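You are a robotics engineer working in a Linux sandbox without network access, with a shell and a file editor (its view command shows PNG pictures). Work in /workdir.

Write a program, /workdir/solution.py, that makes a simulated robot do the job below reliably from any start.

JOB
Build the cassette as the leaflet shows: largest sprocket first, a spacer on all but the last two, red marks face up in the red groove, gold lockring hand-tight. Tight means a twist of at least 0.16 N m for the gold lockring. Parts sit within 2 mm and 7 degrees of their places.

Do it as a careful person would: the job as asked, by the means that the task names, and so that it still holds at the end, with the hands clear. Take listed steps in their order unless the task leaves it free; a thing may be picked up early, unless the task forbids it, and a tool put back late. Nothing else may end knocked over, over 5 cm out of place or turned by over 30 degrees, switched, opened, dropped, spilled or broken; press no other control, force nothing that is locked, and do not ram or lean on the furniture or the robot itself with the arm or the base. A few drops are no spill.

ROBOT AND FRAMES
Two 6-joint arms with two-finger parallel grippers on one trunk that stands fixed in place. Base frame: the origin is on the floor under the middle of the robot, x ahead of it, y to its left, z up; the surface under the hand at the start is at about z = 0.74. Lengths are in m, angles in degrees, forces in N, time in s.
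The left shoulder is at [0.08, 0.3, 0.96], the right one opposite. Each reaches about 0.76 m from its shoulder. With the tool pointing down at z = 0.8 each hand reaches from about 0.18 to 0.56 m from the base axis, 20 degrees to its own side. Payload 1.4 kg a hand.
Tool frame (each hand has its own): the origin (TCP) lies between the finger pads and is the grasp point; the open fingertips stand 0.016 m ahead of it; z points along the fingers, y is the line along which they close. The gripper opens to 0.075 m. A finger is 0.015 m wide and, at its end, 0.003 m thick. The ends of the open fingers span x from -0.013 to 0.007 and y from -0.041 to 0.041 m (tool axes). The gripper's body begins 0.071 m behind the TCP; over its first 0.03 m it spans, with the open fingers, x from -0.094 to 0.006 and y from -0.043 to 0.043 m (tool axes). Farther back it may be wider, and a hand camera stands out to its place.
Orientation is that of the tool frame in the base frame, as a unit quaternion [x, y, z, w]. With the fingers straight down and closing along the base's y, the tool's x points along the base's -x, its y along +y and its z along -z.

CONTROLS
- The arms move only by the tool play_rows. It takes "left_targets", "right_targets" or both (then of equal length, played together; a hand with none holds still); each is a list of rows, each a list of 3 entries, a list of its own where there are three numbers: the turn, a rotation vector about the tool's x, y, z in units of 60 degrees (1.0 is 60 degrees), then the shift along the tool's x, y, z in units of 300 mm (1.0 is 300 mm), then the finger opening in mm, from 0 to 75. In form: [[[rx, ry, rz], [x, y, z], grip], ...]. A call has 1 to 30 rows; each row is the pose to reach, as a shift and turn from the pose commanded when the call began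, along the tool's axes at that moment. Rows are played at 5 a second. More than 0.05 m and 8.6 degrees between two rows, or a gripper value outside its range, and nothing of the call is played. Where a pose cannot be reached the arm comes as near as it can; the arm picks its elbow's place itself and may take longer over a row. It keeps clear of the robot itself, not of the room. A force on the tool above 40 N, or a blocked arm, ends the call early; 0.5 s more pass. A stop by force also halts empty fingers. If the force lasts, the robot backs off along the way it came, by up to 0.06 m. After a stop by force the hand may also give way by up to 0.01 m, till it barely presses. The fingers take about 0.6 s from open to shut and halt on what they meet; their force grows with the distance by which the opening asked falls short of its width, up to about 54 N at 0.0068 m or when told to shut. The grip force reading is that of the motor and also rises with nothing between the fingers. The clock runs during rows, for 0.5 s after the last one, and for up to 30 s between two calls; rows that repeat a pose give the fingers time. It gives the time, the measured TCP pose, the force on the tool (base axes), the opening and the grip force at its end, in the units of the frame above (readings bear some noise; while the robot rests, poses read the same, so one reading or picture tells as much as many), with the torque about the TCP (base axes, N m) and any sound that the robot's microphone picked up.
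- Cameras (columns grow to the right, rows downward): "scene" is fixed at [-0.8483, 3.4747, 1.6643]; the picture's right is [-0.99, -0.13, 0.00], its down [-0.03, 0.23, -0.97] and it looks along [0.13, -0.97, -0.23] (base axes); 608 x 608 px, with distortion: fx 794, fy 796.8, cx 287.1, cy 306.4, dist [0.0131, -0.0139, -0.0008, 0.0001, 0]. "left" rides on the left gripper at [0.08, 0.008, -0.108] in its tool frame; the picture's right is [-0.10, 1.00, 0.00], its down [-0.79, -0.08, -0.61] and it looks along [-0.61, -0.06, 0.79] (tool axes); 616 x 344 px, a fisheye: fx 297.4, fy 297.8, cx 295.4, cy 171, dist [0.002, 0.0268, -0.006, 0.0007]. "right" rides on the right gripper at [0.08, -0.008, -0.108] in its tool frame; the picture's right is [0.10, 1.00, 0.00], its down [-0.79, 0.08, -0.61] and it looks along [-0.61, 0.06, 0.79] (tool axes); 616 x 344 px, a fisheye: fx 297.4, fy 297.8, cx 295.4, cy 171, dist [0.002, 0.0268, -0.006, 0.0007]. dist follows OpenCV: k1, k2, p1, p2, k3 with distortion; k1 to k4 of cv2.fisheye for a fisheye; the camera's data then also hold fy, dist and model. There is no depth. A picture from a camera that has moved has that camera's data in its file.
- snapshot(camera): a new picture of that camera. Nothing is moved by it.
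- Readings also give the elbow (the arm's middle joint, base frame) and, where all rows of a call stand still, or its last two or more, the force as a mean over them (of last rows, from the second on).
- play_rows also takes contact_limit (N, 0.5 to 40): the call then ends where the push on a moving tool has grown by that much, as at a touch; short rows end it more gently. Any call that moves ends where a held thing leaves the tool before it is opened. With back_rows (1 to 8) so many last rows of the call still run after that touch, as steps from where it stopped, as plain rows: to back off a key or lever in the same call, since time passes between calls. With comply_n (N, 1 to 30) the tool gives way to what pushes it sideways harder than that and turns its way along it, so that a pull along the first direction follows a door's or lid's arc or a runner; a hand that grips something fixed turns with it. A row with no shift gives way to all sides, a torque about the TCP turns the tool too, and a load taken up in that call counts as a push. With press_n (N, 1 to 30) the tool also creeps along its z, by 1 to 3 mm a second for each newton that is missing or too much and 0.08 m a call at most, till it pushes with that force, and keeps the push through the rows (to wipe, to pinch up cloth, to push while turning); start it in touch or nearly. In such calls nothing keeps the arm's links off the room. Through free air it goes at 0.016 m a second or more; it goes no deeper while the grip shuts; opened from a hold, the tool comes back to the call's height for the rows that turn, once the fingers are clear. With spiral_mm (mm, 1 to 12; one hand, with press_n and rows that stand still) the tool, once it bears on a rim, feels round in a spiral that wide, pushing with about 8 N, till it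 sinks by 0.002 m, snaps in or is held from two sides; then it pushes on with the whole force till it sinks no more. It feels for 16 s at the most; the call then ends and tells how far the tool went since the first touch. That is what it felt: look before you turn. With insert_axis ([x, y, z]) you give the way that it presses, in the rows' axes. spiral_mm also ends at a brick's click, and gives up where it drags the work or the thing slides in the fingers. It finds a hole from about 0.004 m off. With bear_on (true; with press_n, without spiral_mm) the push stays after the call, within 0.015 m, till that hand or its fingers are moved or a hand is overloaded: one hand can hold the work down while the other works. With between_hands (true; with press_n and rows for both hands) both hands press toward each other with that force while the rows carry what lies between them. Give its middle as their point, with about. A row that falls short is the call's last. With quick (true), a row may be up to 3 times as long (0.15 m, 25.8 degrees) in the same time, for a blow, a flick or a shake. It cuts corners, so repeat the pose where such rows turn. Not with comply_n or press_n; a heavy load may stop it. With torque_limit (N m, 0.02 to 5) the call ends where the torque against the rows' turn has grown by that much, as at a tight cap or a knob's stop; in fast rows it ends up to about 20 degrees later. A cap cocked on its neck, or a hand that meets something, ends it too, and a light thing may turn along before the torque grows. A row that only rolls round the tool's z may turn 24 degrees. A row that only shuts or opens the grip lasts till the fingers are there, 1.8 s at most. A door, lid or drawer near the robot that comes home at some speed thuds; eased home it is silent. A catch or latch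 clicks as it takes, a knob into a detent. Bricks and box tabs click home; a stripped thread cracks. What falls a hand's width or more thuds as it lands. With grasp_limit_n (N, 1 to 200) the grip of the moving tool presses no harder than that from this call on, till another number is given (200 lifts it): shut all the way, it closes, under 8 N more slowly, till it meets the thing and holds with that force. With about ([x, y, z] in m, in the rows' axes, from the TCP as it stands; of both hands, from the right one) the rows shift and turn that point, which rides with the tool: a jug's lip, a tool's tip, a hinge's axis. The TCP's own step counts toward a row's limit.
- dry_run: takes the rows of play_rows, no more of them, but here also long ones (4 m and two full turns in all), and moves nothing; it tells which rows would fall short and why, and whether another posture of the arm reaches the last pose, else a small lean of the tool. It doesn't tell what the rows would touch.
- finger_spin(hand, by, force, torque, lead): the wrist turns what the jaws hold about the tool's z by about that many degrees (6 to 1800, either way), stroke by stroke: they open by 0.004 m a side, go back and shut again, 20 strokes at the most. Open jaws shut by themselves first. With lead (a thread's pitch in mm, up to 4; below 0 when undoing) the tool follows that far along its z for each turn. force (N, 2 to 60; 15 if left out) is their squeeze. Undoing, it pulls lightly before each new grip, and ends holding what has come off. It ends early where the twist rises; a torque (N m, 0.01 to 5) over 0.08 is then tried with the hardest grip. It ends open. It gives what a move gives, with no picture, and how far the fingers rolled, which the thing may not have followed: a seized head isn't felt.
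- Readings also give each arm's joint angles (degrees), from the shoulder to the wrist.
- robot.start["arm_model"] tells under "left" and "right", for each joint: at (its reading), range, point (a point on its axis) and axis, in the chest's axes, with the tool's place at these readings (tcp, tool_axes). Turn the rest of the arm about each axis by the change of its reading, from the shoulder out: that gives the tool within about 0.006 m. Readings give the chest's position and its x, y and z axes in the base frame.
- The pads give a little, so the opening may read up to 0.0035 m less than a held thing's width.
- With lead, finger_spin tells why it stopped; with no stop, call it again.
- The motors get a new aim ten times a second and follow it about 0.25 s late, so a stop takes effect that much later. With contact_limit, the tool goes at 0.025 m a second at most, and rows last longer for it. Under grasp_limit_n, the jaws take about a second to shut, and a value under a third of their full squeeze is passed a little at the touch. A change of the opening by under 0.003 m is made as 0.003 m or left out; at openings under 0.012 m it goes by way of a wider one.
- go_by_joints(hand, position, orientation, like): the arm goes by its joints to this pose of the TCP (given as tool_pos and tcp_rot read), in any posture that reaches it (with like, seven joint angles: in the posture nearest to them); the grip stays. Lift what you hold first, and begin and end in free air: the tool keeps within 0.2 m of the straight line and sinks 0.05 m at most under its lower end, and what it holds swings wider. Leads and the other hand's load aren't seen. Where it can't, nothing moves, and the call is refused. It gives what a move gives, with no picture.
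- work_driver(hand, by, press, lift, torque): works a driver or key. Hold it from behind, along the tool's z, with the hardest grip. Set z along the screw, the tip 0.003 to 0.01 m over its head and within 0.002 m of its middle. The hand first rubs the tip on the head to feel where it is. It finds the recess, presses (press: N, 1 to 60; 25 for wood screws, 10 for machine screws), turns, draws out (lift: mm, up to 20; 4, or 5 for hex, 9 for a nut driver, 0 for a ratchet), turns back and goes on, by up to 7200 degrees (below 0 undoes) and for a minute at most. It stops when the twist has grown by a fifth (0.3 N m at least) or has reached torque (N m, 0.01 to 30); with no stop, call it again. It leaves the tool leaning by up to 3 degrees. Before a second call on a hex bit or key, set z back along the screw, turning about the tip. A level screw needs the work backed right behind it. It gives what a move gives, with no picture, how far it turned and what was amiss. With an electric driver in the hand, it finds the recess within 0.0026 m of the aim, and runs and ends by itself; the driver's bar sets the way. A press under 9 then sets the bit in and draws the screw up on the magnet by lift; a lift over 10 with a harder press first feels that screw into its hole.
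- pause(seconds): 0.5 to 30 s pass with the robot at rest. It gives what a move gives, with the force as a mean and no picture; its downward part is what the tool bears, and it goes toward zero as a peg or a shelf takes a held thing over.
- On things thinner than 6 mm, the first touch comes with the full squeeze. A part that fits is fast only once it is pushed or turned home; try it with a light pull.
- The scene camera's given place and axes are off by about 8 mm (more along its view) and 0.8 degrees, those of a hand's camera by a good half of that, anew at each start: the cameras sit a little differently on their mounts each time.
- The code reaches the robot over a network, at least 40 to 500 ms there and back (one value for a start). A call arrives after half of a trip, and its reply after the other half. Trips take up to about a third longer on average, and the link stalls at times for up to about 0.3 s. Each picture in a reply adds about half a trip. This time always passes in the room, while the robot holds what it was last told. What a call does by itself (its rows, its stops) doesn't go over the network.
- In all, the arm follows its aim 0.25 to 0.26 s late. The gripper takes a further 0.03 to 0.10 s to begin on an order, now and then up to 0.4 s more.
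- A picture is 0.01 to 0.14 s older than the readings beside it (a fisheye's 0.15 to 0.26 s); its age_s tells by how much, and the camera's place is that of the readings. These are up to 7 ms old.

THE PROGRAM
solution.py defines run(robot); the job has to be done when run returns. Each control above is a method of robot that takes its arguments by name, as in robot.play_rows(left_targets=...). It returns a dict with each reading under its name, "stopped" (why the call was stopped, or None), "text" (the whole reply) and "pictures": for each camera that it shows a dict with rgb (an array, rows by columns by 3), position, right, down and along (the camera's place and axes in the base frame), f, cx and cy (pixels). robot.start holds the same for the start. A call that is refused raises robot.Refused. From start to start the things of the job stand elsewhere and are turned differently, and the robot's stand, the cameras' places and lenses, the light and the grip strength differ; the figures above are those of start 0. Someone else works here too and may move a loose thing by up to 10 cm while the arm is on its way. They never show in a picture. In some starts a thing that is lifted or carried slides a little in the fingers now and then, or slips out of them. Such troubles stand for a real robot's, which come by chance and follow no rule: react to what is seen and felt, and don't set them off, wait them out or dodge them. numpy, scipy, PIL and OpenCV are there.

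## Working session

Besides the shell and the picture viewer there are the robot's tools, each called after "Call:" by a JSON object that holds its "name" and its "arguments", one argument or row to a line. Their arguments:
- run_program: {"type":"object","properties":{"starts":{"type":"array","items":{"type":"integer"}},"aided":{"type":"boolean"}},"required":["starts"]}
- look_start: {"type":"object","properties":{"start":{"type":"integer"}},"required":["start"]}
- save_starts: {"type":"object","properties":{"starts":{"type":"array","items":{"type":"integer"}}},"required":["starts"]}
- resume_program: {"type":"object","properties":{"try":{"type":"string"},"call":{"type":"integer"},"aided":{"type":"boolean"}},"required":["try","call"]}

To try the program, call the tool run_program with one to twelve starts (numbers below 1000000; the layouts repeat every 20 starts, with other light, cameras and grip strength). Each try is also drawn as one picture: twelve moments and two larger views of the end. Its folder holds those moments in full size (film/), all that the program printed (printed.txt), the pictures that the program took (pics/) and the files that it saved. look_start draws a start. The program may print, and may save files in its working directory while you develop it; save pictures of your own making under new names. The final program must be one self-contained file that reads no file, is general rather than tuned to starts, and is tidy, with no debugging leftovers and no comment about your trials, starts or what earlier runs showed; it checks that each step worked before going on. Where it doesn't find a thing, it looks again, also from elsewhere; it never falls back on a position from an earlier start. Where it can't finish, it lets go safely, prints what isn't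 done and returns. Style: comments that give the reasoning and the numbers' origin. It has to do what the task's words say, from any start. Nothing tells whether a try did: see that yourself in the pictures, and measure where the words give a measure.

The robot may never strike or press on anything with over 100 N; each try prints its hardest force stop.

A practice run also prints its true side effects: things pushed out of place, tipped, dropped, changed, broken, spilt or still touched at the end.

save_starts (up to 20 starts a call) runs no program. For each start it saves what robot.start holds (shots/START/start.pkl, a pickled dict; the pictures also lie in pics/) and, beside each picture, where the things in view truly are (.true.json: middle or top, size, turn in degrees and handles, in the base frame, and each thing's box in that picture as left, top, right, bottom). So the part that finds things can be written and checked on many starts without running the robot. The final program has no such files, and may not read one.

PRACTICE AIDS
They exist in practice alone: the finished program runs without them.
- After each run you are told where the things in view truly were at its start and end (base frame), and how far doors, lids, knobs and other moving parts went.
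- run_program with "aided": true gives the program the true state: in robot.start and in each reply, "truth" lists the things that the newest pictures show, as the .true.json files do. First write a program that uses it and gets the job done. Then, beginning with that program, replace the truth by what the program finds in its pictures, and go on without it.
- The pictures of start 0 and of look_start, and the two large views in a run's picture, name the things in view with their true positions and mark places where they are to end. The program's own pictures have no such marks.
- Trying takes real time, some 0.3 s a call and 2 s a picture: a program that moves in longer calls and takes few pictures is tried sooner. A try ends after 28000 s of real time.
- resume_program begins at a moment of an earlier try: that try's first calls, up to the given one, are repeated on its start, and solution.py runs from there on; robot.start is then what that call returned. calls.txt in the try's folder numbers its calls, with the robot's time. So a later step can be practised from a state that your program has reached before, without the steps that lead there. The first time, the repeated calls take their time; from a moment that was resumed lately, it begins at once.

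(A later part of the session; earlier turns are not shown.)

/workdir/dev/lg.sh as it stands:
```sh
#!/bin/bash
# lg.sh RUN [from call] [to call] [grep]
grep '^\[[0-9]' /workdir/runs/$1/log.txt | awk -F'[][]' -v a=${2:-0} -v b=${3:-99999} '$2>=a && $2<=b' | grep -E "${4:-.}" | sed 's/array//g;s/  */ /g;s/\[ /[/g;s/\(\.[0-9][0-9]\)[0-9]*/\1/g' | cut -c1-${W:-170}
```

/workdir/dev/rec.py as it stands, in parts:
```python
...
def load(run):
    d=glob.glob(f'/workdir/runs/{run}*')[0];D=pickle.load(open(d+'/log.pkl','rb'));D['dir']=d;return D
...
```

Call:
{"name": "run_program", "arguments": {
  "starts": [79,80,81,82,83,84,85,86,87,88,89,90],
  "aided": true
}}

```text
start 79: the program ran to its end; ended at 1590 s after 584 calls; force stops 0; side effects: none; picture: runs/031_start79/film.png
truly, at the start (base frame, m): thirty-two-tooth sprocket middle [0.536, 0.215, 0.822], turned -90.0 degrees; cassette spacer middle [0.346, 0.092, 0.763], turned -90.0 degrees; twenty-eight-tooth sprocket middle [0.516, -0.275, 0.814], turned -90.0 degrees; cassette spacer middle [0.421, 0.092, 0.763], turned -90.0 degrees; twenty-four-tooth sprocket middle [0.466, 0.215, 0.806], turned -90.0 degrees; cassette spacer middle [0.496, 0.092, 0.763], turned -90.0 degrees; twenty-one-tooth sprocket middle [0.436, -0.275, 0.8], turned -90.0 degrees; cassette spacer middle [0.346, -0.152, 0.763], turned -90.0 degrees; eighteen-tooth sprocket middle [0.401, 0.214, 0.795], turned -90.0 degrees; cassette spacer middle [0.421, -0.152, 0.763], turned -90.0 degrees; sixteen-tooth sprocket middle [0.361, -0.277, 0.791], turned -90.0 degrees; cassette spacer middle [0.496, -0.152, 0.763], turned -90.0 degrees; fourteen-tooth sprocket middle [0.341, 0.213, 0.787], turned -90.0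 degrees; twelve-tooth sprocket middle [0.356, 0.012, 0.764], turned -90.0 degrees; gold lockring middle [0.356, -0.072, 0.764], turned -90.0 degrees; red t-shirt middle [0.458, -0.576, 0.77], its own corners (two of the hem, then the upper outer ends) [[0.551, -0.503, 0.743], [0.414, -0.539, 0.742], [0.418, -0.559, 0.754], [0.541, -0.587, 0.741]], the middle of its top edge [0.398, -0.611, 0.745], 19% lying open
truly, at the end (base frame, m): thirty-two-tooth sprocket middle [0.502, -0.029, 0.885], turned 90.0 degrees; twenty-eight-tooth sprocket middle [0.502, -0.03, 0.89], turned 90.0 degrees; twenty-four-tooth sprocket middle [0.502, -0.03, 0.894], turned 90.0 degrees; twenty-one-tooth sprocket middle [0.502, -0.029, 0.899], turned 91.0 degrees; eighteen-tooth sprocket middle [0.502, -0.029, 0.904], turned 90.0 degrees; sixteen-tooth sprocket middle [0.502, -0.029, 0.908], turned 90.0 degrees; fourteen-tooth sprocket middle [0.502, -0.029, 0.913], turned 90.0 degrees; twelve-tooth sprocket middle [0.502, -0.029, 0.916], turned 90.0 degrees; gold lockring middle [0.502, -0.03, 0.918], turned -167.0 degrees; red t-shirt middle [0.458, -0.576, 0.77], its own corners (two of the hem, then the upper outer ends) [[0.551, -0.503, 0.743], [0.414, -0.539, 0.742], [0.418, -0.559, 0.754], [0.541, -0.587, 0.741]], the middle of its top edge [0.398, -0.611, 0.745], 19% lying open; hub stand middle [0.502, -0.03, 0.835], turned -90.0 degrees; cassette parts board middle [0.446, -0.03, 0.758], turned -90.0 degrees
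The cassette is built and its lockring is tight.
calls 584 real 4221 cpu 32

start 80: the program ran to its end; ended at 1462 s after 572 calls; force stops 0; side effects: none; picture: runs/031_start80/film.png
truly, at the start (base frame, m): thirty-two-tooth sprocket middle [0.636, 0.265, 0.822], turned -90.0 degrees; cassette spacer middle [0.446, 0.142, 0.763], turned -90.0 degrees; twenty-eight-tooth sprocket middle [0.616, -0.225, 0.814], turned -90.0 degrees; cassette spacer middle [0.521, 0.142, 0.763], turned -90.0 degrees; twenty-four-tooth sprocket middle [0.566, 0.265, 0.806], turned -90.0 degrees; cassette spacer middle [0.596, 0.142, 0.763], turned -90.0 degrees; twenty-one-tooth sprocket middle [0.536, -0.225, 0.8], turned -90.0 degrees; cassette spacer middle [0.446, -0.102, 0.763], turned -90.0 degrees; eighteen-tooth sprocket middle [0.501, 0.264, 0.795], turned -90.0 degrees; cassette spacer middle [0.521, -0.102, 0.763], turned -90.0 degrees; sixteen-tooth sprocket middle [0.461, -0.227, 0.791], turned -90.0 degrees; cassette spacer middle [0.596, -0.102, 0.763], turned -90.0 degrees; fourteen-tooth sprocket middle [0.441, 0.263, 0.787], turned -90.0 degrees; twelve-tooth sprocket middle [0.456, 0.062, 0.764], turned -90.0 degrees; gold lockring middle [0.456, -0.022, 0.764], turned -90.0 degrees; red t-shirt middle [0.558, -0.526, 0.77], its own corners (two of the hem, then the upper outer ends) [[0.651, -0.453, 0.743], [0.514, -0.489, 0.742], [0.518, -0.509, 0.754], [0.641, -0.537, 0.741]], the middle of its top edge [0.498, -0.561, 0.745], 19% lying open
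truly, at the end (base frame, m): thirty-two-tooth sprocket middle [0.593, 0.017, 0.885], turned 89.0 degrees; twenty-eight-tooth sprocket middle [0.593, 0.017, 0.89], turned 89.0 degrees; cassette spacer middle [0.514, 0.14, 0.763], turned -91.0 degrees; twenty-four-tooth sprocket middle [0.561, 0.263, 0.806], turned -91.0 degrees; cassette spacer middle [0.589, 0.139, 0.763], turned -91.0 degrees; twenty-one-tooth sprocket middle [0.525, -0.227, 0.8], turned -91.0 degrees; cassette spacer middle [0.437, -0.103, 0.763], turned -91.0 degrees; eighteen-tooth sprocket middle [0.496, 0.262, 0.795], turned -91.0 degrees; cassette spacer middle [0.512, -0.104, 0.763], turned -91.0 degrees; sixteen-tooth sprocket middle [0.45, -0.228, 0.791], turned -91.0 degrees; cassette spacer middle [0.587, -0.105, 0.763], turned -91.0 degrees; fourteen-tooth sprocket middle [0.436, 0.262, 0.787], turned -91.0 degrees; twelve-tooth sprocket middle [0.448, 0.06, 0.764], turned 89.0 degrees; gold lockring middle [0.448, -0.023, 0.764], turned -91.0 degrees; red t-shirt middle [0.558, -0.526, 0.77], its own corners (two of the hem, then the upper outer ends) [[0.651, -0.453, 0.743], [0.514, -0.489, 0.742], [0.518, -0.509, 0.754], [0.641, -0.537, 0.741]], the middle of its top edge [0.498, -0.561, 0.745], 19% lying open
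Trying again: the left hand came down on something.
Trying again: the right hand came down on something.
Trying again: the right hand came down on something.
Trying again: the right hand came down on something.
Trying again: the right hand came down on something.
Trying again: the right hand came down on something.
Trying again: the right hand came down on something.
Trying again: the right hand came down on something.
Trying again: the right hand came down on something.
Stopped: the spacer couldn't be put on. Not done: its spacer, the 24-tooth sprocket, its spacer, the 21-tooth sprocket, its spacer, the 18-tooth sprocket, its spacer, the 16-tooth sprocket, its spacer, the 14-tooth sprocket, the smallest sprocket, the lockring.
calls 572 real 2827 cpu 214

start 81: the program ran to its end; ended at 1104 s after 432 calls; force stops 0; side effects: none; picture: runs/031_start81/film.png
truly, at the start (base frame, m): thirty-two-tooth sprocket middle [0.536, 0.265, 0.822], turned -90.0 degrees; cassette spacer middle [0.346, 0.142, 0.763], turned -90.0 degrees; twenty-eight-tooth sprocket middle [0.516, -0.225, 0.814], turned -90.0 degrees; cassette spacer middle [0.421, 0.142, 0.763], turned -90.0 degrees; twenty-four-tooth sprocket middle [0.466, 0.265, 0.806], turned -90.0 degrees; cassette spacer middle [0.496, 0.142, 0.763], turned -90.0 degrees; twenty-one-tooth sprocket middle [0.436, -0.225, 0.8], turned -90.0 degrees; cassette spacer middle [0.346, -0.102, 0.763], turned -90.0 degrees; eighteen-tooth sprocket middle [0.401, 0.264, 0.795], turned -90.0 degrees; cassette spacer middle [0.421, -0.102, 0.763], turned -90.0 degrees; sixteen-tooth sprocket middle [0.361, -0.227, 0.791], turned -90.0 degrees; cassette spacer middle [0.496, -0.102, 0.763],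 turned -90.0 degrees; fourteen-tooth sprocket middle [0.341, 0.263, 0.787], turned -90.0 degrees; twelve-tooth sprocket middle [0.356, 0.062, 0.764], turned -90.0 degrees; gold lockring middle [0.356, -0.022, 0.764], turned -90.0 degrees; red t-shirt middle [0.458, -0.526, 0.77], its own corners (two of the hem, then the upper outer ends) [[0.551, -0.453, 0.743], [0.414, -0.489, 0.742], [0.418, -0.509, 0.754], [0.541, -0.537, 0.741]], the middle of its top edge [0.398, -0.561, 0.745], 19% lying open
truly, at the end (base frame, m): thirty-two-tooth sprocket middle [0.501, 0.02, 0.885], turned 91.0 degrees; twenty-eight-tooth sprocket middle [0.501, 0.02, 0.89], turned 90.0 degrees; twenty-four-tooth sprocket middle [0.501, 0.02, 0.894], turned 90.0 degrees; twenty-one-tooth sprocket middle [0.501, 0.02, 0.899], turned 90.0 degrees; cassette spacer middle [0.346, -0.102, 0.763], turned -90.0 degrees; eighteen-tooth sprocket middle [0.401, 0.264, 0.795], turned -90.0 degrees; cassette spacer middle [0.474, -0.151, 0.753], turned -155.0 degrees; sixteen-tooth sprocket middle [0.361, -0.227, 0.791], turned -90.0 degrees; cassette spacer middle [0.501, 0.02, 0.892], turned -85.0 degrees; fourteen-tooth sprocket middle [0.341, 0.263, 0.787], turned -90.0 degrees; twelve-tooth sprocket middle [0.356, 0.062, 0.764], turned 89.0 degrees; gold lockring middle [0.356, -0.022, 0.764], turned -90.0 degrees; red t-shirt middle [0.458, -0.526, 0.77], its own corners (two of the hem, then the upper outer ends) [[0.551, -0.453, 0.743], [0.414, -0.489, 0.742], [0.418, -0.509, 0.754], [0.541, -0.537, 0.741]], the middle of its top edge [0.398, -0.561, 0.745], 19% lying open; hub stand middle [0.501, 0.02, 0.835], turned -90.0 degrees; cassette parts board middle [0.446, 0.02, 0.758], turned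 -90.0 degrees
Trying again: the right hand came down on something.
Trying again: the right hand was stopped: out of reach.
Trying again: the hub wasn't seen.
Trying again: the hub wasn't seen.
Trying again: the spacer isn't in the fingers.
Trying again: the spacer isn't in the fingers.
Trying again: the left hand can't reach [ 490. -154.  777.].
Trying again: the spacer isn't in the fingers.
Stopped: the spacer couldn't be put on. Not done: its spacer, the 18-tooth sprocket, its spacer, the 16-tooth sprocket, its spacer, the 14-tooth sprocket, the smallest sprocket, the lockring.
calls 432 real 2013 cpu 118

start 82: the program ran to its end; ended at 2227 s after 885 calls; force stops 0; side effects: none; picture: runs/031_start82/film.png
truly, at the start (base frame, m): thirty-two-tooth sprocket middle [0.586, 0.215, 0.822], turned -90.0 degrees; cassette spacer middle [0.396, 0.092, 0.763], turned -90.0 degrees; twenty-eight-tooth sprocket middle [0.566, -0.275, 0.814], turned -90.0 degrees; cassette spacer middle [0.471, 0.092, 0.763], turned -90.0 degrees; twenty-four-tooth sprocket middle [0.516, 0.215, 0.806], turned -90.0 degrees; cassette spacer middle [0.546, 0.092, 0.763], turned -90.0 degrees; twenty-one-tooth sprocket middle [0.486, -0.275, 0.8], turned -90.0 degrees; cassette spacer middle [0.396, -0.152, 0.763], turned -90.0 degrees; eighteen-tooth sprocket middle [0.451, 0.214, 0.795], turned -90.0 degrees; cassette spacer middle [0.471, -0.152, 0.763], turned -90.0 degrees; sixteen-tooth sprocket middle [0.411, -0.277, 0.791], turned -90.0 degrees; cassette spacer middle [0.546, -0.152, 0.763], turned -90.0 degrees; fourteen-tooth sprocket middle [0.391, 0.213, 0.787], turned -90.0 degrees; twelve-tooth sprocket middle [0.406, 0.012, 0.764],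 turned -90.0 degrees; gold lockring middle [0.406, -0.072, 0.764], turned -90.0 degrees; red t-shirt middle [0.508, -0.576, 0.77], its own corners (two of the hem, then the upper outer ends) [[0.601, -0.503, 0.743], [0.464, -0.539, 0.742], [0.468, -0.559, 0.754], [0.591, -0.587, 0.741]], the middle of its top edge [0.448, -0.611, 0.745], 19% lying open
truly, at the end (base frame, m): thirty-two-tooth sprocket middle [0.541, -0.03, 0.885], turned 90.0 degrees; twenty-eight-tooth sprocket middle [0.541, -0.03, 0.89], turned 90.0 degrees; twenty-four-tooth sprocket middle [0.541, -0.03, 0.894], turned 89.0 degrees; twenty-one-tooth sprocket middle [0.541, -0.03, 0.899], turned 90.0 degrees; eighteen-tooth sprocket middle [0.541, -0.03, 0.904], turned 90.0 degrees; sixteen-tooth sprocket middle [0.541, -0.03, 0.908], turned 90.0 degrees; fourteen-tooth sprocket middle [0.541, -0.03, 0.913], turned 90.0 degrees; twelve-tooth sprocket middle [0.541, -0.03, 0.916], turned 90.0 degrees; gold lockring middle [0.542, -0.03, 0.918], turned -167.0 degrees; red t-shirt middle [0.508, -0.576, 0.77], its own corners (two of the hem, then the upper outer ends) [[0.601, -0.503, 0.743], [0.464, -0.539, 0.742], [0.468, -0.559, 0.754], [0.591, -0.587, 0.741]], the middle of its top edge [0.448, -0.611, 0.745], 19% lying open; hub stand middle [0.542, -0.03, 0.835], turned -90.0 degrees; cassette parts board middle [0.487, -0.03, 0.758], turned -90.0 degrees
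Trying again: the 32-tooth sprocket isn't seen in the fingers.
Trying again: the right hand was stopped on its way: the other arm is too near.
Trying again: the right hand was stopped on its way: the other arm is too near.
Trying again: the 32-tooth sprocket isn't in the fingers.
Trying again: the left hand came down on something.
Trying again: the left hand came down on something.
Trying again: the left hand came down on something.
The cassette is built and its lockring is tight.
calls 877 real 5515 cpu 154

start 83: the program did not end by itself; ended at 2084 s after 793 calls; force stops 0; side effects: cs sprocket is still touched; cs lockring is still touched; picture: runs/031_start83/film.png
truly, at the start (base frame, m): thirty-two-tooth sprocket middle [0.536, 0.215, 0.822], turned -90.0 degrees; cassette spacer middle [0.346, 0.092, 0.763], turned -90.0 degrees; twenty-eight-tooth sprocket middle [0.516, -0.275, 0.814], turned -90.0 degrees; cassette spacer middle [0.421, 0.092, 0.763], turned -90.0 degrees; twenty-four-tooth sprocket middle [0.466, 0.215, 0.806], turned -90.0 degrees; cassette spacer middle [0.496, 0.092, 0.763], turned -90.0 degrees; twenty-one-tooth sprocket middle [0.436, -0.275, 0.8], turned -90.0 degrees; cassette spacer middle [0.346, -0.152, 0.763], turned -90.0 degrees; eighteen-tooth sprocket middle [0.401, 0.214, 0.795], turned -90.0 degrees; cassette spacer middle [0.421, -0.152, 0.763], turned -90.0 degrees; sixteen-tooth sprocket middle [0.361, -0.277, 0.791], turned -90.0 degrees; cassette spacer middle [0.496, -0.152, 0.763], turned -90.0 degrees; fourteen-tooth sprocket middle [0.341, 0.213, 0.787], turned -90.0 degrees; twelve-tooth sprocket middle [0.356, 0.012, 0.764], turned -90.0 degrees; gold lockring middle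 [0.356, -0.072, 0.764], turned -90.0 degrees; red t-shirt middle [0.458, -0.576, 0.77], its own corners (two of the hem, then the upper outer ends) [[0.551, -0.503, 0.743], [0.414, -0.539, 0.742], [0.418, -0.559, 0.754], [0.541, -0.587, 0.741]], the middle of its top edge [0.398, -0.611, 0.745], 19% lying open
truly, at the end (base frame, m): thirty-two-tooth sprocket middle [0.501, -0.03, 0.885], turned 89.0 degrees; twenty-eight-tooth sprocket middle [0.501, -0.03, 0.89], turned 89.0 degrees; cassette spacer middle [0.501, -0.03, 0.897], turned -102.0 degrees; twenty-four-tooth sprocket middle [0.501, -0.03, 0.894], turned 89.0 degrees; cassette spacer middle [0.501, -0.03, 0.887], turned -101.0 degrees; twenty-one-tooth sprocket middle [0.501, -0.03, 0.899], turned 89.0 degrees; cassette spacer middle [0.501, -0.03, 0.911], turned -86.0 degrees; eighteen-tooth sprocket middle [0.501, -0.03, 0.904], turned 89.0 degrees; sixteen-tooth sprocket middle [0.501, -0.03, 0.908], turned 89.0 degrees; fourteen-tooth sprocket middle [0.501, -0.03, 0.913], turned 88.0 degrees; twelve-tooth sprocket middle [0.501, -0.03, 0.916], turned 89.0 degrees; gold lockring middle [0.501, -0.03, 0.918], turned -166.0 degrees; hub stand middle [0.501, -0.03, 0.835], turned -91.0 degrees; cassette parts board middle [0.447, -0.03, 0.758], turned -90.0 degrees; cassette leaflet middle [0.716, -0.03, 0.873], turned -90.0 degrees
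Trying again: the lockring's flange isn't in the fingers.
WATCHDOG

start 84: the program ran to its end; ended at 1468 s after 591 calls; force stops 0; side effects: none; picture: runs/031_start84/film.png
truly, at the start (base frame, m): thirty-two-tooth sprocket middle [0.636, 0.265, 0.822], turned -90.0 degrees; cassette spacer middle [0.446, 0.142, 0.763], turned -90.0 degrees; twenty-eight-tooth sprocket middle [0.616, -0.225, 0.814], turned -90.0 degrees; cassette spacer middle [0.521, 0.142, 0.763], turned -90.0 degrees; twenty-four-tooth sprocket middle [0.566, 0.265, 0.806], turned -90.0 degrees; cassette spacer middle [0.596, 0.142, 0.763], turned -90.0 degrees; twenty-one-tooth sprocket middle [0.536, -0.225, 0.8], turned -90.0 degrees; cassette spacer middle [0.446, -0.102, 0.763], turned -90.0 degrees; eighteen-tooth sprocket middle [0.501, 0.264, 0.795], turned -90.0 degrees; cassette spacer middle [0.521, -0.102, 0.763], turned -90.0 degrees; sixteen-tooth sprocket middle [0.461, -0.227, 0.791], turned -90.0 degrees; cassette spacer middle [0.596, -0.102, 0.763], turned -90.0 degrees; fourteen-tooth sprocket middle [0.441, 0.263, 0.787], turned -90.0 degrees; twelve-tooth sprocket middle [0.456, 0.062, 0.764], turned -90.0 degrees; gold lockring middle [0.456, -0.022, 0.764], turned -90.0 degrees; red t-shirt middle [0.558, -0.526, 0.77], its own corners (two of the hem, then the upper outer ends) [[0.651, -0.453, 0.743], [0.514, -0.489, 0.742], [0.518, -0.509, 0.754], [0.641, -0.537, 0.741]], the middle of its top edge [0.498, -0.561, 0.745], 19% lying open
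truly, at the end (base frame, m): thirty-two-tooth sprocket middle [0.591, 0.018, 0.885], turned 90.0 degrees; cassette spacer middle [0.436, 0.14, 0.763], turned -90.0 degrees; twenty-eight-tooth sprocket middle [0.591, 0.018, 0.89], turned 90.0 degrees; cassette spacer middle [0.511, 0.14, 0.763], turned -90.0 degrees; twenty-four-tooth sprocket middle [0.556, 0.263, 0.806], turned -90.0 degrees; twenty-one-tooth sprocket middle [0.526, -0.227, 0.8], turned -90.0 degrees; cassette spacer middle [0.436, -0.104, 0.763], turned -90.0 degrees; eighteen-tooth sprocket middle [0.491, 0.262, 0.795], turned -90.0 degrees; cassette spacer middle [0.511, -0.104, 0.763], turned -90.0 degrees; sixteen-tooth sprocket middle [0.451, -0.228, 0.791], turned -90.0 degrees; cassette spacer middle [0.586, -0.104, 0.763], turned -90.0 degrees; fourteen-tooth sprocket middle [0.431, 0.262, 0.787], turned -90.0 degrees; twelve-tooth sprocket middle [0.448, 0.06, 0.764], turned 95.0 degrees; gold lockring middle [0.446, -0.024, 0.764], turned -90.0 degrees; red t-shirt middle [0.558, -0.526, 0.77], its own corners (two of the hem, then the upper outer ends) [[0.651, -0.453, 0.743], [0.514, -0.489, 0.742], [0.518, -0.509, 0.754], [0.641, -0.537, 0.741]], the middle of its top edge [0.498, -0.561, 0.745], 19% lying open
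Trying again: the left hand came down on something.
Trying again: the right hand came down on something.
Trying again: the right hand came down on something.
Trying again: the right hand came down on something.
Trying again: the right hand came down on something.
Trying again: the right hand came down on something.
Trying again: the right hand came down on something.
Trying again: the right hand came down on something.
Trying again: the spacer lies where no hand can take it.
Stopped: the spacer couldn't be put on. Not done: its spacer, the 24-tooth sprocket, its spacer, the 21-tooth sprocket, its spacer, the 18-tooth sprocket, its spacer, the 16-tooth sprocket, its spacer, the 14-tooth sprocket, the smallest sprocket, the lockring.
calls 591 real 2837 cpu 220

start 85: the program ran to its end; ended at 1985 s after 733 calls; force stops 0; side effects: none; picture: runs/031_start85/film.png
truly, at the start (base frame, m): thirty-two-tooth sprocket middle [0.536, 0.265, 0.822], turned -90.0 degrees; cassette spacer middle [0.346, 0.142, 0.763], turned -90.0 degrees; twenty-eight-tooth sprocket middle [0.516, -0.225, 0.814], turned -90.0 degrees; cassette spacer middle [0.421, 0.142, 0.763], turned -90.0 degrees; twenty-four-tooth sprocket middle [0.466, 0.265, 0.806], turned -90.0 degrees; cassette spacer middle [0.496, 0.142, 0.763], turned -90.0 degrees; twenty-one-tooth sprocket middle [0.436, -0.225, 0.8], turned -90.0 degrees; cassette spacer middle [0.346, -0.102, 0.763], turned -90.0 degrees; eighteen-tooth sprocket middle [0.401, 0.264, 0.795], turned -90.0 degrees; cassette spacer middle [0.421, -0.102, 0.763], turned -90.0 degrees; sixteen-tooth sprocket middle [0.361, -0.227, 0.791], turned -90.0 degrees; cassette spacer middle [0.496, -0.102, 0.763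], turned -90.0 degrees; fourteen-tooth sprocket middle [0.341, 0.263, 0.787], turned -90.0 degrees; twelve-tooth sprocket middle [0.356, 0.062, 0.764], turned -90.0 degrees; gold lockring middle [0.356, -0.022, 0.764], turned -90.0 degrees; red t-shirt middle [0.458, -0.526, 0.77], its own corners (two of the hem, then the upper outer ends) [[0.551, -0.453, 0.743], [0.414, -0.489, 0.742], [0.418, -0.509, 0.754], [0.541, -0.537, 0.741]], the middle of its top edge [0.398, -0.561, 0.745], 19% lying open
truly, at the end (base frame, m): thirty-two-tooth sprocket middle [0.501, 0.02, 0.885], turned 90.0 degrees; twenty-eight-tooth sprocket middle [0.501, 0.02, 0.89], turned 90.0 degrees; twenty-four-tooth sprocket middle [0.501, 0.02, 0.894], turned 90.0 degrees; twenty-one-tooth sprocket middle [0.501, 0.02, 0.899], turned 90.0 degrees; cassette spacer middle [0.501, 0.02, 0.911], turned -80.0 degrees; eighteen-tooth sprocket middle [0.501, 0.02, 0.904], turned 90.0 degrees; sixteen-tooth sprocket middle [0.501, 0.02, 0.908], turned 90.0 degrees; fourteen-tooth sprocket middle [0.501, 0.02, 0.913], turned 90.0 degrees; twelve-tooth sprocket middle [0.501, 0.02, 0.916], turned 90.0 degrees; gold lockring middle [0.501, 0.02, 0.918], turned -167.0 degrees; red t-shirt middle [0.458, -0.526, 0.77], its own corners (two of the hem, then the upper outer ends) [[0.551, -0.453, 0.743], [0.414, -0.489, 0.742], [0.418, -0.509, 0.754], [0.541, -0.537, 0.741]], the middle of its top edge [0.398, -0.561, 0.745], 19% lying open; hub stand middle [0.501, 0.02, 0.835], turned -90.0 degrees; cassette parts board middle [0.446, 0.02, 0.758], turned -90.0 degrees
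Trying again: the left hand came down on something.
Trying again: the right hand was stopped on its way: the other arm is too near.
The cassette is built and its lockring is tight.
calls 733 real 5333 cpu 67

start 86: the program ran to its end; ended at 1927 s after 763 calls; force stops 0; side effects: none; picture: runs/031_start86/film.png
truly, at the start (base frame, m): thirty-two-tooth sprocket middle [0.586, 0.215, 0.822], turned -90.0 degrees; cassette spacer middle [0.396, 0.092, 0.763], turned -90.0 degrees; twenty-eight-tooth sprocket middle [0.566, -0.275, 0.814], turned -90.0 degrees; cassette spacer middle [0.471, 0.092, 0.763], turned -90.0 degrees; twenty-four-tooth sprocket middle [0.516, 0.215, 0.806], turned -90.0 degrees; cassette spacer middle [0.546, 0.092, 0.763], turned -90.0 degrees; twenty-one-tooth sprocket middle [0.486, -0.275, 0.8], turned -90.0 degrees; cassette spacer middle [0.396, -0.152, 0.763], turned -90.0 degrees; eighteen-tooth sprocket middle [0.451, 0.214, 0.795], turned -90.0 degrees; cassette spacer middle [0.471, -0.152, 0.763], turned -90.0 degrees; sixteen-tooth sprocket middle [0.411, -0.277, 0.791], turned -90.0 degrees; cassette spacer middle [0.546, -0.152, 0.763], turned -90.0 degrees; fourteen-tooth sprocket middle [0.391, 0.213, 0.787], turned -90.0 degrees; twelve-tooth sprocket middle [0.406, 0.012, 0.764], turned -90.0 degrees; gold lockring middle [0.406, -0.072, 0.764], turned -90.0 degrees; red t-shirt middle [0.508, -0.576, 0.77], its own corners (two of the hem, then the upper outer ends) [[0.601, -0.503, 0.743], [0.464, -0.539, 0.742], [0.468, -0.559, 0.754], [0.591, -0.587, 0.741]], the middle of its top edge [0.448, -0.611, 0.745], 19% lying open
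truly, at the end (base frame, m): thirty-two-tooth sprocket middle [0.539, -0.03, 0.885], turned 90.0 degrees; twenty-eight-tooth sprocket middle [0.539, -0.03, 0.89], turned 90.0 degrees; twenty-four-tooth sprocket middle [0.539, -0.03, 0.894], turned 89.0 degrees; twenty-one-tooth sprocket middle [0.539, -0.03, 0.899], turned 89.0 degrees; eighteen-tooth sprocket middle [0.539, -0.03, 0.904], turned 90.0 degrees; sixteen-tooth sprocket middle [0.539, -0.03, 0.908], turned 90.0 degrees; fourteen-tooth sprocket middle [0.539, -0.03, 0.913], turned 89.0 degrees; twelve-tooth sprocket middle [0.539, -0.03, 0.916], turned 90.0 degrees; gold lockring middle [0.539, -0.03, 0.918], turned -166.0 degrees; red t-shirt middle [0.508, -0.576, 0.77], its own corners (two of the hem, then the upper outer ends) [[0.601, -0.503, 0.743], [0.464, -0.539, 0.742], [0.468, -0.559, 0.754], [0.591, -0.587, 0.741]], the middle of its top edge [0.448, -0.611, 0.745], 19% lying open; hub stand middle [0.539, -0.03, 0.835], turned -90.0 degrees; cassette parts board middle [0.485, -0.03, 0.758], turned -90.0 degrees
Trying again: the right hand came down on something.
The cassette is built and its lockring is tight.
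Trying again: the board wasn't found again.
calls 763 real 5078 cpu 74

start 87: the program ran to its end; ended at 2710 s after 1039 calls; force stops 1, the hardest at 40 N; side effects: none; picture: runs/031_start87/film.png
truly, at the start (base frame, m): thirty-two-tooth sprocket middle [0.536, 0.215, 0.822], turned -90.0 degrees; cassette spacer middle [0.346, 0.092, 0.763], turned -90.0 degrees; twenty-eight-tooth sprocket middle [0.516, -0.275, 0.814], turned -90.0 degrees; cassette spacer middle [0.421, 0.092, 0.763], turned -90.0 degrees; twenty-four-tooth sprocket middle [0.466, 0.215, 0.806], turned -90.0 degrees; cassette spacer middle [0.496, 0.092, 0.763], turned -90.0 degrees; twenty-one-tooth sprocket middle [0.436, -0.275, 0.8], turned -90.0 degrees; cassette spacer middle [0.346, -0.152, 0.763], turned -90.0 degrees; eighteen-tooth sprocket middle [0.401, 0.214, 0.795], turned -90.0 degrees; cassette spacer middle [0.421, -0.152, 0.763], turned -90.0 degrees; sixteen-tooth sprocket middle [0.361, -0.277, 0.791], turned -90.0 degrees; cassette spacer middle [0.496, -0.152, 0.763], turned -90.0 degrees; fourteen-tooth sprocket middle [0.341, 0.213, 0.787], turned -90.0 degrees; twelve-tooth sprocket middle [0.356, 0.012, 0.764], turned -90.0 degrees; gold lockring middle [0.356, -0.072, 0.764], turned -90.0 degrees; hub stand middle [0.501, -0.03, 0.835], turned -90.0 degrees
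truly, at the end (base frame, m): thirty-two-tooth sprocket middle [0.501, -0.03, 0.885], turned 90.0 degrees; twenty-eight-tooth sprocket middle [0.502, -0.03, 0.89], turned 90.0 degrees; twenty-four-tooth sprocket middle [0.502, -0.03, 0.894], turned 90.0 degrees; twenty-one-tooth sprocket middle [0.502, -0.03, 0.899], turned 90.0 degrees; eighteen-tooth sprocket middle [0.502, -0.03, 0.904], turned 90.0 degrees; sixteen-tooth sprocket middle [0.502, -0.03, 0.908], turned 90.0 degrees; fourteen-tooth sprocket middle [0.502, -0.03, 0.913], turned 90.0 degrees; twelve-tooth sprocket middle [0.502, -0.03, 0.916], turned 90.0 degrees; gold lockring middle [0.501, -0.03, 0.918], turned -162.0 degrees; red t-shirt middle [0.458, -0.576, 0.77], its own corners (two of the hem, then the upper outer ends) [[0.551, -0.503, 0.743], [0.414, -0.539, 0.742], [0.418, -0.559, 0.754], [0.541, -0.587, 0.741]], the middle of its top edge [0.398, -0.611, 0.745], 19% lying open; hub stand middle [0.501, -0.03, 0.835], turned -90.0 degrees; cassette parts board middle [0.446, -0.03, 0.758], turned -90.0 degrees
Trying again: the left hand came down on something.
Trying again: the left hand came down on something.
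Trying again: the left hand came down on something.
Trying again: the left hand came down on something.
Trying again: the left hand came down on something.
Trying again: the left hand came down on something.
Trying again: the left hand came down on something.
Trying again: the right hand was stopped: stopped in row 15 (right hand): the force on the tool passed its limit at 40 N (the readings are from after the stop); the commanded pose is now the measured one.
Trying again: the spacer isn't in the fingers.
The cassette is built and its lockring is tight.
calls 1039 real 5385 cpu 278

start 88: the program ran to its end; ended at 1597 s after 611 calls; force stops 0; side effects: none; picture: runs/031_start88/film.png
truly, at the start (base frame, m): thirty-two-tooth sprocket middle [0.536, 0.265, 0.822], turned -90.0 degrees; cassette spacer middle [0.346, 0.142, 0.763], turned -90.0 degrees; twenty-eight-tooth sprocket middle [0.516, -0.225, 0.814], turned -90.0 degrees; cassette spacer middle [0.421, 0.142, 0.763], turned -90.0 degrees; twenty-four-tooth sprocket middle [0.466, 0.265, 0.806], turned -90.0 degrees; cassette spacer middle [0.496, 0.142, 0.763], turned -90.0 degrees; twenty-one-tooth sprocket middle [0.436, -0.225, 0.8], turned -90.0 degrees; cassette spacer middle [0.346, -0.102, 0.763], turned -90.0 degrees; eighteen-tooth sprocket middle [0.401, 0.264, 0.795], turned -90.0 degrees; cassette spacer middle [0.421, -0.102, 0.763], turned -90.0 degrees; sixteen-tooth sprocket middle [0.361, -0.227, 0.791], turned -90.0 degrees; cassette spacer middle [0.496, -0.102, 0.763], turned -90.0 degrees; fourteen-tooth sprocket middle [0.341, 0.263, 0.787], turned -90.0 degrees; twelve-tooth sprocket middle [0.356, 0.062, 0.764], turned -90.0 degrees; gold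 lockring middle [0.356, -0.022, 0.764], turned -90.0 degrees; red t-shirt middle [0.458, -0.526, 0.77], its own corners (two of the hem, then the upper outer ends) [[0.551, -0.453, 0.743], [0.414, -0.489, 0.742], [0.418, -0.509, 0.754], [0.541, -0.537, 0.741]], the middle of its top edge [0.398, -0.561, 0.745], 19% lying open
truly, at the end (base frame, m): thirty-two-tooth sprocket middle [0.501, 0.02, 0.885], turned 90.0 degrees; twenty-eight-tooth sprocket middle [0.502, 0.02, 0.89], turned 90.0 degrees; twenty-four-tooth sprocket middle [0.502, 0.02, 0.894], turned 90.0 degrees; twenty-one-tooth sprocket middle [0.501, 0.02, 0.899], turned 90.0 degrees; cassette spacer middle [0.501, 0.02, 0.911], turned -82.0 degrees; eighteen-tooth sprocket middle [0.501, 0.02, 0.904], turned 90.0 degrees; sixteen-tooth sprocket middle [0.501, 0.02, 0.908], turned 90.0 degrees; fourteen-tooth sprocket middle [0.502, 0.02, 0.913], turned 90.0 degrees; twelve-tooth sprocket middle [0.502, 0.02, 0.916], turned 90.0 degrees; gold lockring middle [0.502, 0.02, 0.918], turned -166.0 degrees; red t-shirt middle [0.458, -0.526, 0.77], its own corners (two of the hem, then the upper outer ends) [[0.551, -0.453, 0.743], [0.414, -0.489, 0.742], [0.418, -0.509, 0.754], [0.541, -0.537, 0.741]], the middle of its top edge [0.398, -0.561, 0.745], 19% lying open; hub stand middle [0.502, 0.02, 0.835], turned -90.0 degrees; cassette parts board middle [0.446, 0.02, 0.758], turned -90.0 degrees
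The cassette is built and its lockring is tight.
calls 611 real 4449 cpu 33

start 89: the program ran to its end; ended at 1966 s after 684 calls; force stops 0; side effects: none; picture: runs/031_start89/film.png
truly, at the start (base frame, m): thirty-two-tooth sprocket middle [0.586, 0.215, 0.822], turned -90.0 degrees; cassette spacer middle [0.396, 0.092, 0.763], turned -90.0 degrees; twenty-eight-tooth sprocket middle [0.566, -0.275, 0.814], turned -90.0 degrees; cassette spacer middle [0.471, 0.092, 0.763], turned -90.0 degrees; twenty-four-tooth sprocket middle [0.516, 0.215, 0.806], turned -90.0 degrees; cassette spacer middle [0.546, 0.092, 0.763], turned -90.0 degrees; twenty-one-tooth sprocket middle [0.486, -0.275, 0.8], turned -90.0 degrees; cassette spacer middle [0.396, -0.152, 0.763], turned -90.0 degrees; eighteen-tooth sprocket middle [0.451, 0.214, 0.795], turned -90.0 degrees; cassette spacer middle [0.471, -0.152, 0.763], turned -90.0 degrees; sixteen-tooth sprocket middle [0.411, -0.277, 0.791], turned -90.0 degrees; cassette spacer middle [0.546, -0.152, 0.763], turned -90.0 degrees; fourteen-tooth sprocket middle [0.391, 0.213, 0.787], turned -90.0 degrees; twelve-tooth sprocket middle [0.406, 0.012, 0.764], turned -90.0 degrees; gold lockring middle [0.406, -0.072, 0.764], turned -90.0 degrees; red t-shirt middle [0.508, -0.576, 0.77], its own corners (two of the hem, then the upper outer ends) [[0.601, -0.503, 0.743], [0.464, -0.539, 0.742], [0.468, -0.559, 0.754], [0.591, -0.587, 0.741]], the middle of its top edge [0.448, -0.611, 0.745], 19% lying open
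truly, at the end (base frame, m): thirty-two-tooth sprocket middle [0.54, -0.029, 0.885], turned 90.0 degrees; twenty-eight-tooth sprocket middle [0.54, -0.029, 0.89], turned 91.0 degrees; twenty-four-tooth sprocket middle [0.54, -0.029, 0.894], turned 90.0 degrees; twenty-one-tooth sprocket middle [0.54, -0.029, 0.899], turned 90.0 degrees; eighteen-tooth sprocket middle [0.54, -0.029, 0.904], turned 90.0 degrees; sixteen-tooth sprocket middle [0.54, -0.029, 0.908], turned 90.0 degrees; fourteen-tooth sprocket middle [0.54, -0.029, 0.913], turned 90.0 degrees; twelve-tooth sprocket middle [0.54, -0.029, 0.916], turned 90.0 degrees; gold lockring middle [0.541, -0.029, 0.918], turned -165.0 degrees; red t-shirt middle [0.508, -0.576, 0.77], its own corners (two of the hem, then the upper outer ends) [[0.601, -0.503, 0.743], [0.464, -0.539, 0.742], [0.468, -0.559, 0.754], [0.591, -0.587, 0.741]], the middle of its top edge [0.448, -0.611, 0.745], 19% lying open; hub stand middle [0.541, -0.029, 0.835], turned -90.0 degrees; cassette parts board middle [0.487, -0.029, 0.758], turned -90.0 degrees
The cassette is built and its lockring is tight.
calls 684 real 5702 cpu 39

start 90: the program ran to its end; ended at 1797 s after 730 calls; force stops 0; side effects: none; picture: runs/031_start90/film.png
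truly, at the start (base frame, m): thirty-two-tooth sprocket middle [0.536, 0.215, 0.822], turned -90.0 degrees; cassette spacer middle [0.346, 0.092, 0.763], turned -90.0 degrees; twenty-eight-tooth sprocket middle [0.516, -0.275, 0.814], turned -90.0 degrees; cassette spacer middle [0.421, 0.092, 0.763], turned -90.0 degrees; twenty-four-tooth sprocket middle [0.466, 0.215, 0.806], turned -90.0 degrees; cassette spacer middle [0.496, 0.092, 0.763], turned -90.0 degrees; twenty-one-tooth sprocket middle [0.436, -0.275, 0.8], turned -90.0 degrees; cassette spacer middle [0.346, -0.152, 0.763], turned -90.0 degrees; eighteen-tooth sprocket middle [0.401, 0.214, 0.795], turned -90.0 degrees; cassette spacer middle [0.421, -0.152, 0.763], turned -90.0 degrees; sixteen-tooth sprocket middle [0.361, -0.277, 0.791], turned -90.0 degrees; cassette spacer middle [0.496, -0.152, 0.763], turned -90.0 degrees; fourteen-tooth sprocket middle [0.341, 0.213, 0.787], turned -90.0 degrees; twelve-tooth sprocket middle [0.356, 0.012, 0.764], turned -90.0 degrees; gold lockring middle [0.356, -0.072, 0.764], turned -90.0 degrees; hub stand middle [0.501, -0.03, 0.835], turned -90.0 degrees
truly, at the end (base frame, m): thirty-two-tooth sprocket middle [0.501, -0.03, 0.885], turned 90.0 degrees; twenty-eight-tooth sprocket middle [0.501, -0.03, 0.89], turned 90.0 degrees; twenty-four-tooth sprocket middle [0.502, -0.03, 0.894], turned 90.0 degrees; twenty-one-tooth sprocket middle [0.502, -0.03, 0.899], turned 90.0 degrees; cassette spacer middle [0.502, -0.03, 0.911], turned -80.0 degrees; eighteen-tooth sprocket middle [0.502, -0.03, 0.904], turned 90.0 degrees; sixteen-tooth sprocket middle [0.502, -0.03, 0.908], turned 90.0 degrees; fourteen-tooth sprocket middle [0.501, -0.03,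 0.913], turned 90.0 degrees; twelve-tooth sprocket middle [0.501, -0.03, 0.916], turned 90.0 degrees; gold lockring middle [0.502, -0.03, 0.918], turned -163.0 degrees; red t-shirt middle [0.458, -0.576, 0.77], its own corners (two of the hem, then the upper outer ends) [[0.551, -0.503, 0.743], [0.414, -0.539, 0.742], [0.418, -0.559, 0.754], [0.541, -0.587, 0.741]], the middle of its top edge [0.398, -0.611, 0.745], 19% lying open; hub stand middle [0.502, -0.03, 0.835], turned -90.0 degrees; cassette parts board middle [0.446, -0.03, 0.758], turned -90.0 degrees
The cassette is built and its lockring is tight.
calls 730 real 5450 cpu 33
```

```bash
cd /workdir
for s in 80 81 82 83 84 85 86 87; do echo == $s; W=130 dev/lg.sh 031_start$s 0 9999 "TROUBLE" | head -12; done
```

```text
== 80
[143] TROUBLE the left hand came down on something None
[206] TROUBLE the right hand came down on something None
[251] TROUBLE the right hand came down on something None
[294] TROUBLE the right hand came down on something None
[339] TROUBLE the right hand came down on something None
[384] TROUBLE the right hand came down on something None
[429] TROUBLE the right hand came down on something None
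[476] TROUBLE the right hand came down on something None
[526] TROUBLE the right hand came down on something None
== 81
[147] TROUBLE the right hand came down on something None
[293] TROUBLE the right hand was stopped: out of reach None
[321] TROUBLE the hub wasn't seen None
[348] TROUBLE the hub wasn't seen None
[368] TROUBLE the spacer isn't in the fingers None
[404] TROUBLE the spacer isn't in the fingers None
[415] TROUBLE the left hand can't reach [490. -154. 777.] None
[430] TROUBLE the spacer isn't in the fingers None
== 82
[130] TROUBLE the 32-tooth sprocket isn't seen in the fingers ('TRUE', [520.0, -32.0, 919.0], 91.0, 5)
[141] TROUBLE the right hand was stopped on its way: the other arm is too near ('TRUE', [519.0, -32.0, 932.0], 91.0, 6)
[153] TROUBLE the right hand was stopped on its way: the other arm is too near ('TRUE', [519.0, -33.0, 932.0], 91.0, 6)
[174] TROUBLE the 32-tooth sprocket isn't in the fingers ('TRUE', [523.0, 105.0, 764.0], -99.0, 171)
[223] TROUBLE the left hand came down on something None
[271] TROUBLE the left hand came down on something None
[318] TROUBLE the left hand came down on something None
== 83
[563] TROUBLE the lockring's flange isn't in the fingers
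== 84
[150] TROUBLE the left hand came down on something None
[238] TROUBLE the right hand came down on something None
[285] TROUBLE the right hand came down on something None
[331] TROUBLE the right hand came down on something None
[376] TROUBLE the right hand came down on something None
[424] TROUBLE the right hand came down on something None
[471] TROUBLE the right hand came down on something None
[519] TROUBLE the right hand came down on something None
[548] TROUBLE the spacer lies where no hand can take it None
== 85
[101] TROUBLE the left hand came down on something None
[266] TROUBLE the right hand was stopped on its way: the other arm is too near None
== 86
[180] TROUBLE the right hand came down on something None
[737] TROUBLE the board wasn't found again
== 87
[103] TROUBLE the left hand came down on something None
[148] TROUBLE the left hand came down on something None
[193] TROUBLE the left hand came down on something None
[239] TROUBLE the left hand came down on something None
[281] TROUBLE the left hand came down on something None
[329] TROUBLE the left hand came down on something None
[375] TROUBLE the left hand came down on something None
[446] TROUBLE the right hand was stopped: stopped in row 15 (right hand): the force on the tool passed its limit at 40 N (the read
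[644] TROUBLE the spacer isn't in the fingers None
```

```bash
cd /workdir; cat > /tmp/a.py <<'E'
import sys,re;sys.path.insert(0,'dev')
import rec,numpy as np
def show(run,a,b):
    D=rec.load(run)
    for n in range(a,b+1):
        name,kw,r=D['log'][n]
        h=next((h for h in('left','right') if h+'_targets' in kw or kw.get('hand')==h),None)
        if h:print(n,name[:4],h[0],len(kw.get(h+'_targets',[])),np.round(300*np.array(kw[h+'_targets'][-1][1]),1) if h+'_targets' in kw else '',np.round(1000*np.array(r[h+'_tool_pos']),1),r[h+'_contact_force'],r[h+'_opening'],np.round(r[h+'_joint angles']).astype(int))
        else:print(n,name)
show(sys.argv[1],int(sys.argv[2]),int(sys.argv[3]))
E
cp /tmp/a.py dev/calls.py; W=170 dev/lg.sh 031_start80 0 200 | tail -50
```

```text
[122] watch [21.67 49.78 47.38 39.96 64.34 104.37] 1 206
[124] see_hub [4.08 2.18 1.63 0.32 -0.06 -0.29] 0.74 0.91 1.3
[124] yaw 0.57
[124] route 4 335 266 [16.09 31.5 -30.37]
[129] held [-2.38 -5.33 4.62 0.98 0.18 -0.82] 1.0 kin [-2.87 -5.98 -2.08 0.69 -0.16 -0.83] [-1.6 0.9 -0.5]
[132] held [-0.08 -0.08 -15.25 -0.39 -0.07 1.25] 0.76 kin [0.61 2.52 0.06 0.12 -0.11 1.72] [0.1 -0.5 -0.4]
[132] height [-0.75 -2.6 -15.29]
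[133] down -18.4 aim -37.0 -33.0 [-2.6 1.7 1.5] [-0.08 -0.1 -0.23]
[137] SEATED 32-tooth sprocket [-0.12 -0.1 -0.22 -0.14 0.05 -1.18] 1.0 [('thirty-two-t', [0.0, 0.0, -34.0], 89.0, 0)]
[137] STATE done1
[137] route 3 116 97 [12.32 54.09 999. ]
[139] peg [3.11 0.8 1.49 0.01 0.15 -0. ] 0.92
[143] TROUBLE the left hand came down on something None
[144] route 2 78 77 [6.83 138.44 999. ]
[146] STATE t146
[150] refind 13 12.3 7 [1.04 3.16 0. 0. 0. -0.57]
[150] scan [525.48 122.36 749.43] 1 267
[152] spotted 0.33 [0.06 -0.02 1. 472.31 80.02 763.86]
[152] scan [472.31 80.02 763.86] 1 190
[152] route 2 50 46 [20.01 405.79 999. ]
[154] close 0.03 [-0.1 -0.09 0.99 481.5 78.88 764.88] None
[154] scan [522.69 282.33 749.43] 0 272
[154] route 3 60 52 [24.9 401.38 999. ]
[156] spotted 0.47 [0.03 -0.13 0.99 349.29 162.16 748.66]
[156] scan [349.29 162.16 748.66] 1 179
[156] route 3 74 60 [20.91 478.7 999. ]
[158] close 0.73 [-0.01 -0.14 0.99 347.02 152.31 749.14] None
[159] pick_up 96 34 5 left True True 1.0 42 True [0.68 0.19 -0.71] 45
[161] approach 0.76 [0.82 -2.38 14.27 0.74 -2.82 -0. ]
[166] taken 38.69 42.0 53.8 [-1.44 0.21 -5.55 0.17 0.37 -0.09]
[167] watch [18.01 62.52 40.02 52.7 50.67 113.53] 22 159
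[169] see_hub [0.46 -0.59 -0.26 -0.59 -0.57 0.67] 0.6 0.81 0.7
[169] route 3 96 84 [21.46 27.34 0.29]
[172] held [1.18 -3.74 9.02 1.78 1.32 -0.37] 0.49 kin [1.02 -3.01 0.01 1.84 1.18 -0. ] [-0.1 -0.4 0.5]
[174] held [-0.29 0.25 -20.53 0.98 1.09 -0.06] 0.39 kin [0.46 0.7 0.67 0.83 0.82 -0. ] [4.6 -1.8 0.3]
[174] height [-0.79 -0.41 -21.21]
[175] down -27.3 aim -32.2 -32.2 [-3. 1.9 4.6] [0.05 -0.03 0.01]
[179] SEATED spacer 0.31 [('cassette spa', [0.0, 0.0, -32.0], -144.0, 0)]
[179] STATE done2
[181] mark [2.21 -2.92 0. ]
[184] at pick [0.09 -1.39 -0.98 -0.23 0.07 -0.06] 0.0
[185] gripped 1.3 53.5 [0.1 -1.68 -2.47 -0.25 0.08 -0.09]
[186] lifted 1.3 [-0.7 0.6 -0.9] 21.67
[187] watch [17.45 36.86 62.17 43.09 73.1 106.27] 1 213
[189] see_hub [3.93 2.78 -0.41 0.6 -0.65 0.11] 0.52 0.97 1.9
[189] route 4 340 256 [14.22 49.65 5.97]
[194] held [1.83 2.22 3.76 -2.55 0.96 2.42] 0.86 kin [3.12 3.53 -0.39 -2.11 0.36 2.53] [-0.6 -0.4 0.4]
[197] held [-0.59 -0.47 -12.21 -0.25 -1.04 1.38] 0.69 kin [-0.16 0.63 0.77 -0.3 -0.81 2.01] [1.7 -0.7 -0.2]
[197] height [-0.45 -1.11 -12.98]
[198] down -25.8 aim -29.2 -29.20 [0.2 -0.5 -0.7] [0. 0.01 -0.07]
```

```bash
cd /workdir; python dev/calls.py 031_start80 138 144; python dev/calls.py 031_start80 200 207;  python dev/calls.py 031_start87 98 104; python dev/calls.py 031_start85 96 102; diff <(sed -n '/def lower_to/,/def set_grip/p' dev/old9/b_arm.py) <(sed -n '/def lower_to/,/def land/p' src/b_arm.py)
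```

```text
138 play l 21 [125.  -47.  150.1] [498.5 141.8 829.5] [-0.1, -0.2, -0.2] 0.0582 [ 20  26   0 122 -15  89  -2]
139 snapshot
140 play l 7 [21.9 -2.9 24.4] [497.4 137.5 794. ] [-1.5, 1.4, 0.2] 0.0582 [ 20  32   0 122 -20  89  -2]
141 play l 6 [ 7.2  1.8 10.5] [500.9 137.  785.9] [-4.3, 2.8, 3.1] 0.0582 [ 20  34   0 122 -23  89  -2]
142 play l 8 [3.6 1.  2.4] [503.7 137.5 784.9] [-5.5, 2.7, 4.6] 0.0582 [ 20  34   0 122 -25  89  -2]
143 play l 10 [ 4.5 -0.5 -0.1] [502.6 137.6 784. ] [-5.3, 4.8, 5.7] 0.0582 [ 20  34   0 122 -24  89  -1]
144 play l 16 [-10.7   2.8 -50.1] [474.5 148.1 814.4] [1.4, 0.0, -0.7] 0.0582 [ 20  24   0 129 -21  89  -1]
200 play r 10 [  2.6   0.8 -26.1] [425.   26.2 893.4] [-0.5, 0.5, 0.8] 0.0064 [ 62  48   0 112 -59 154 -78]
201 play r 9 [  0.1 -15.5 -46.6] [379.7  25.7 911. ] [-0.1, -1.5, -1.2] 0.0064 [ 67  35   0 113 -20 154 -54]
202 snapshot
203 play r 19 [122.7  53.8 146.1] [502.  -99.4 821.3] [0.6, 0.0, 0.3] 0.0582 [ 26  31   0 114 -10  95   3]
204 snapshot
205 play r 6 [20.3  0.4 22.1] [503.6 -97.4 795.8] [-1.0, -0.2, 0.3] 0.0582 [ 26  35   0 115 -15  95   4]
206 play r 8 [14.2 -1.2 13.3] [507.1 -98.6 780.7] [-2.0, -1.5, 2.2] 0.0582 [ 25  38   0 115 -19  94   4]
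207 play l 19 [-257.2  166.8 -229. ] [ 390.   372.2 1009.1] [1.5, -0.4, -0.1] 0.0 [-17 -17   0 122  29  77 -14]
98 play l 9 [ -5.   14.4 -45.8] [354.  -35.5 905.2] [0.3, -0.2, -2.0] 0.0068 [ 70  34   0 115 -21 155 -48]
99 snapshot
100 play l 23 [129.  -25.8 149.4] [487.8  86.3 832.7] [-0.8, 0.4, 0.9] 0.058 [ 28  27   0 118 -14  96   8]
101 snapshot
102 play l 7 [23.4 -0.4 23.7] [490.6  84.9 800.9] [-0.6, 0.0, 0.7] 0.058 [ 28  33   0 119 -20  96   8]
103 play l 8 [12.9 -0.6 10.2] [492.8  82.5 790.7] [-2.0, 1.8, 3.6] 0.058 [ 28  35   0 120 -24  95   8]
104 play l 16 [-12.5   0.7 -48.4] [464.   94.6 819.8] [1.5, 0.2, -1.0] 0.058 [ 28  25   0 127 -21  95   8]
96 snapshot
97 play l 22 [128.9 -50.6 140.5] [493.2 144.7 823.4] [0.3, -0.9, 0.8] 0.0577 [ 19  26   0 121 -13  88  -2]
98 snapshot
99 play l 7 [25.6 -2.3 23.8] [489.9 143.3 786.7] [-0.3, 1.7, 0.8] 0.0577 [ 19  32   0 122 -18  88  -2]
100 play l 6 [ 8.4  0.4 10.4] [492.6 142.3 778.4] [-2.3, 1.5, 2.5] 0.0574 [ 19  34   0 122 -22  88  -2]
101 play l 8 [4.7 0.2 2.4] [494.1 143.3 775.7] [-3.5, 1.9, 3.4] 0.0574 [ 19  35   0 122 -22  88  -2]
102 play l 16 [-10.    0.1 -49.1] [463.5 154.5 804.6] [1.2, 0.0, -1.1] 0.0577 [ 19  24   0 130 -20  88  -2]
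1,2c1,2
<     def lower_to(self, goal, within, speed=5):
<         """Come down on a true pose, in free air, to within so many mm.
---
>     def lower_to(self, goal, within, back=UP):
>         """Come down on a true pose from the side `back`, in free air, to within so many mm.
6c6
<         self.slide(self.led(goal), speed=speed)
---
>         self.slide(self.led(goal), speed=5)
14c14
<             self.slide(moved(aim, 12 * UP), aim, speed=4)
---
>             self.slide(moved(aim, 12 * back), aim, speed=4)
16c16
<     def set_grip(self, opening, **options):
---
>     def land(self, goal, back):
```

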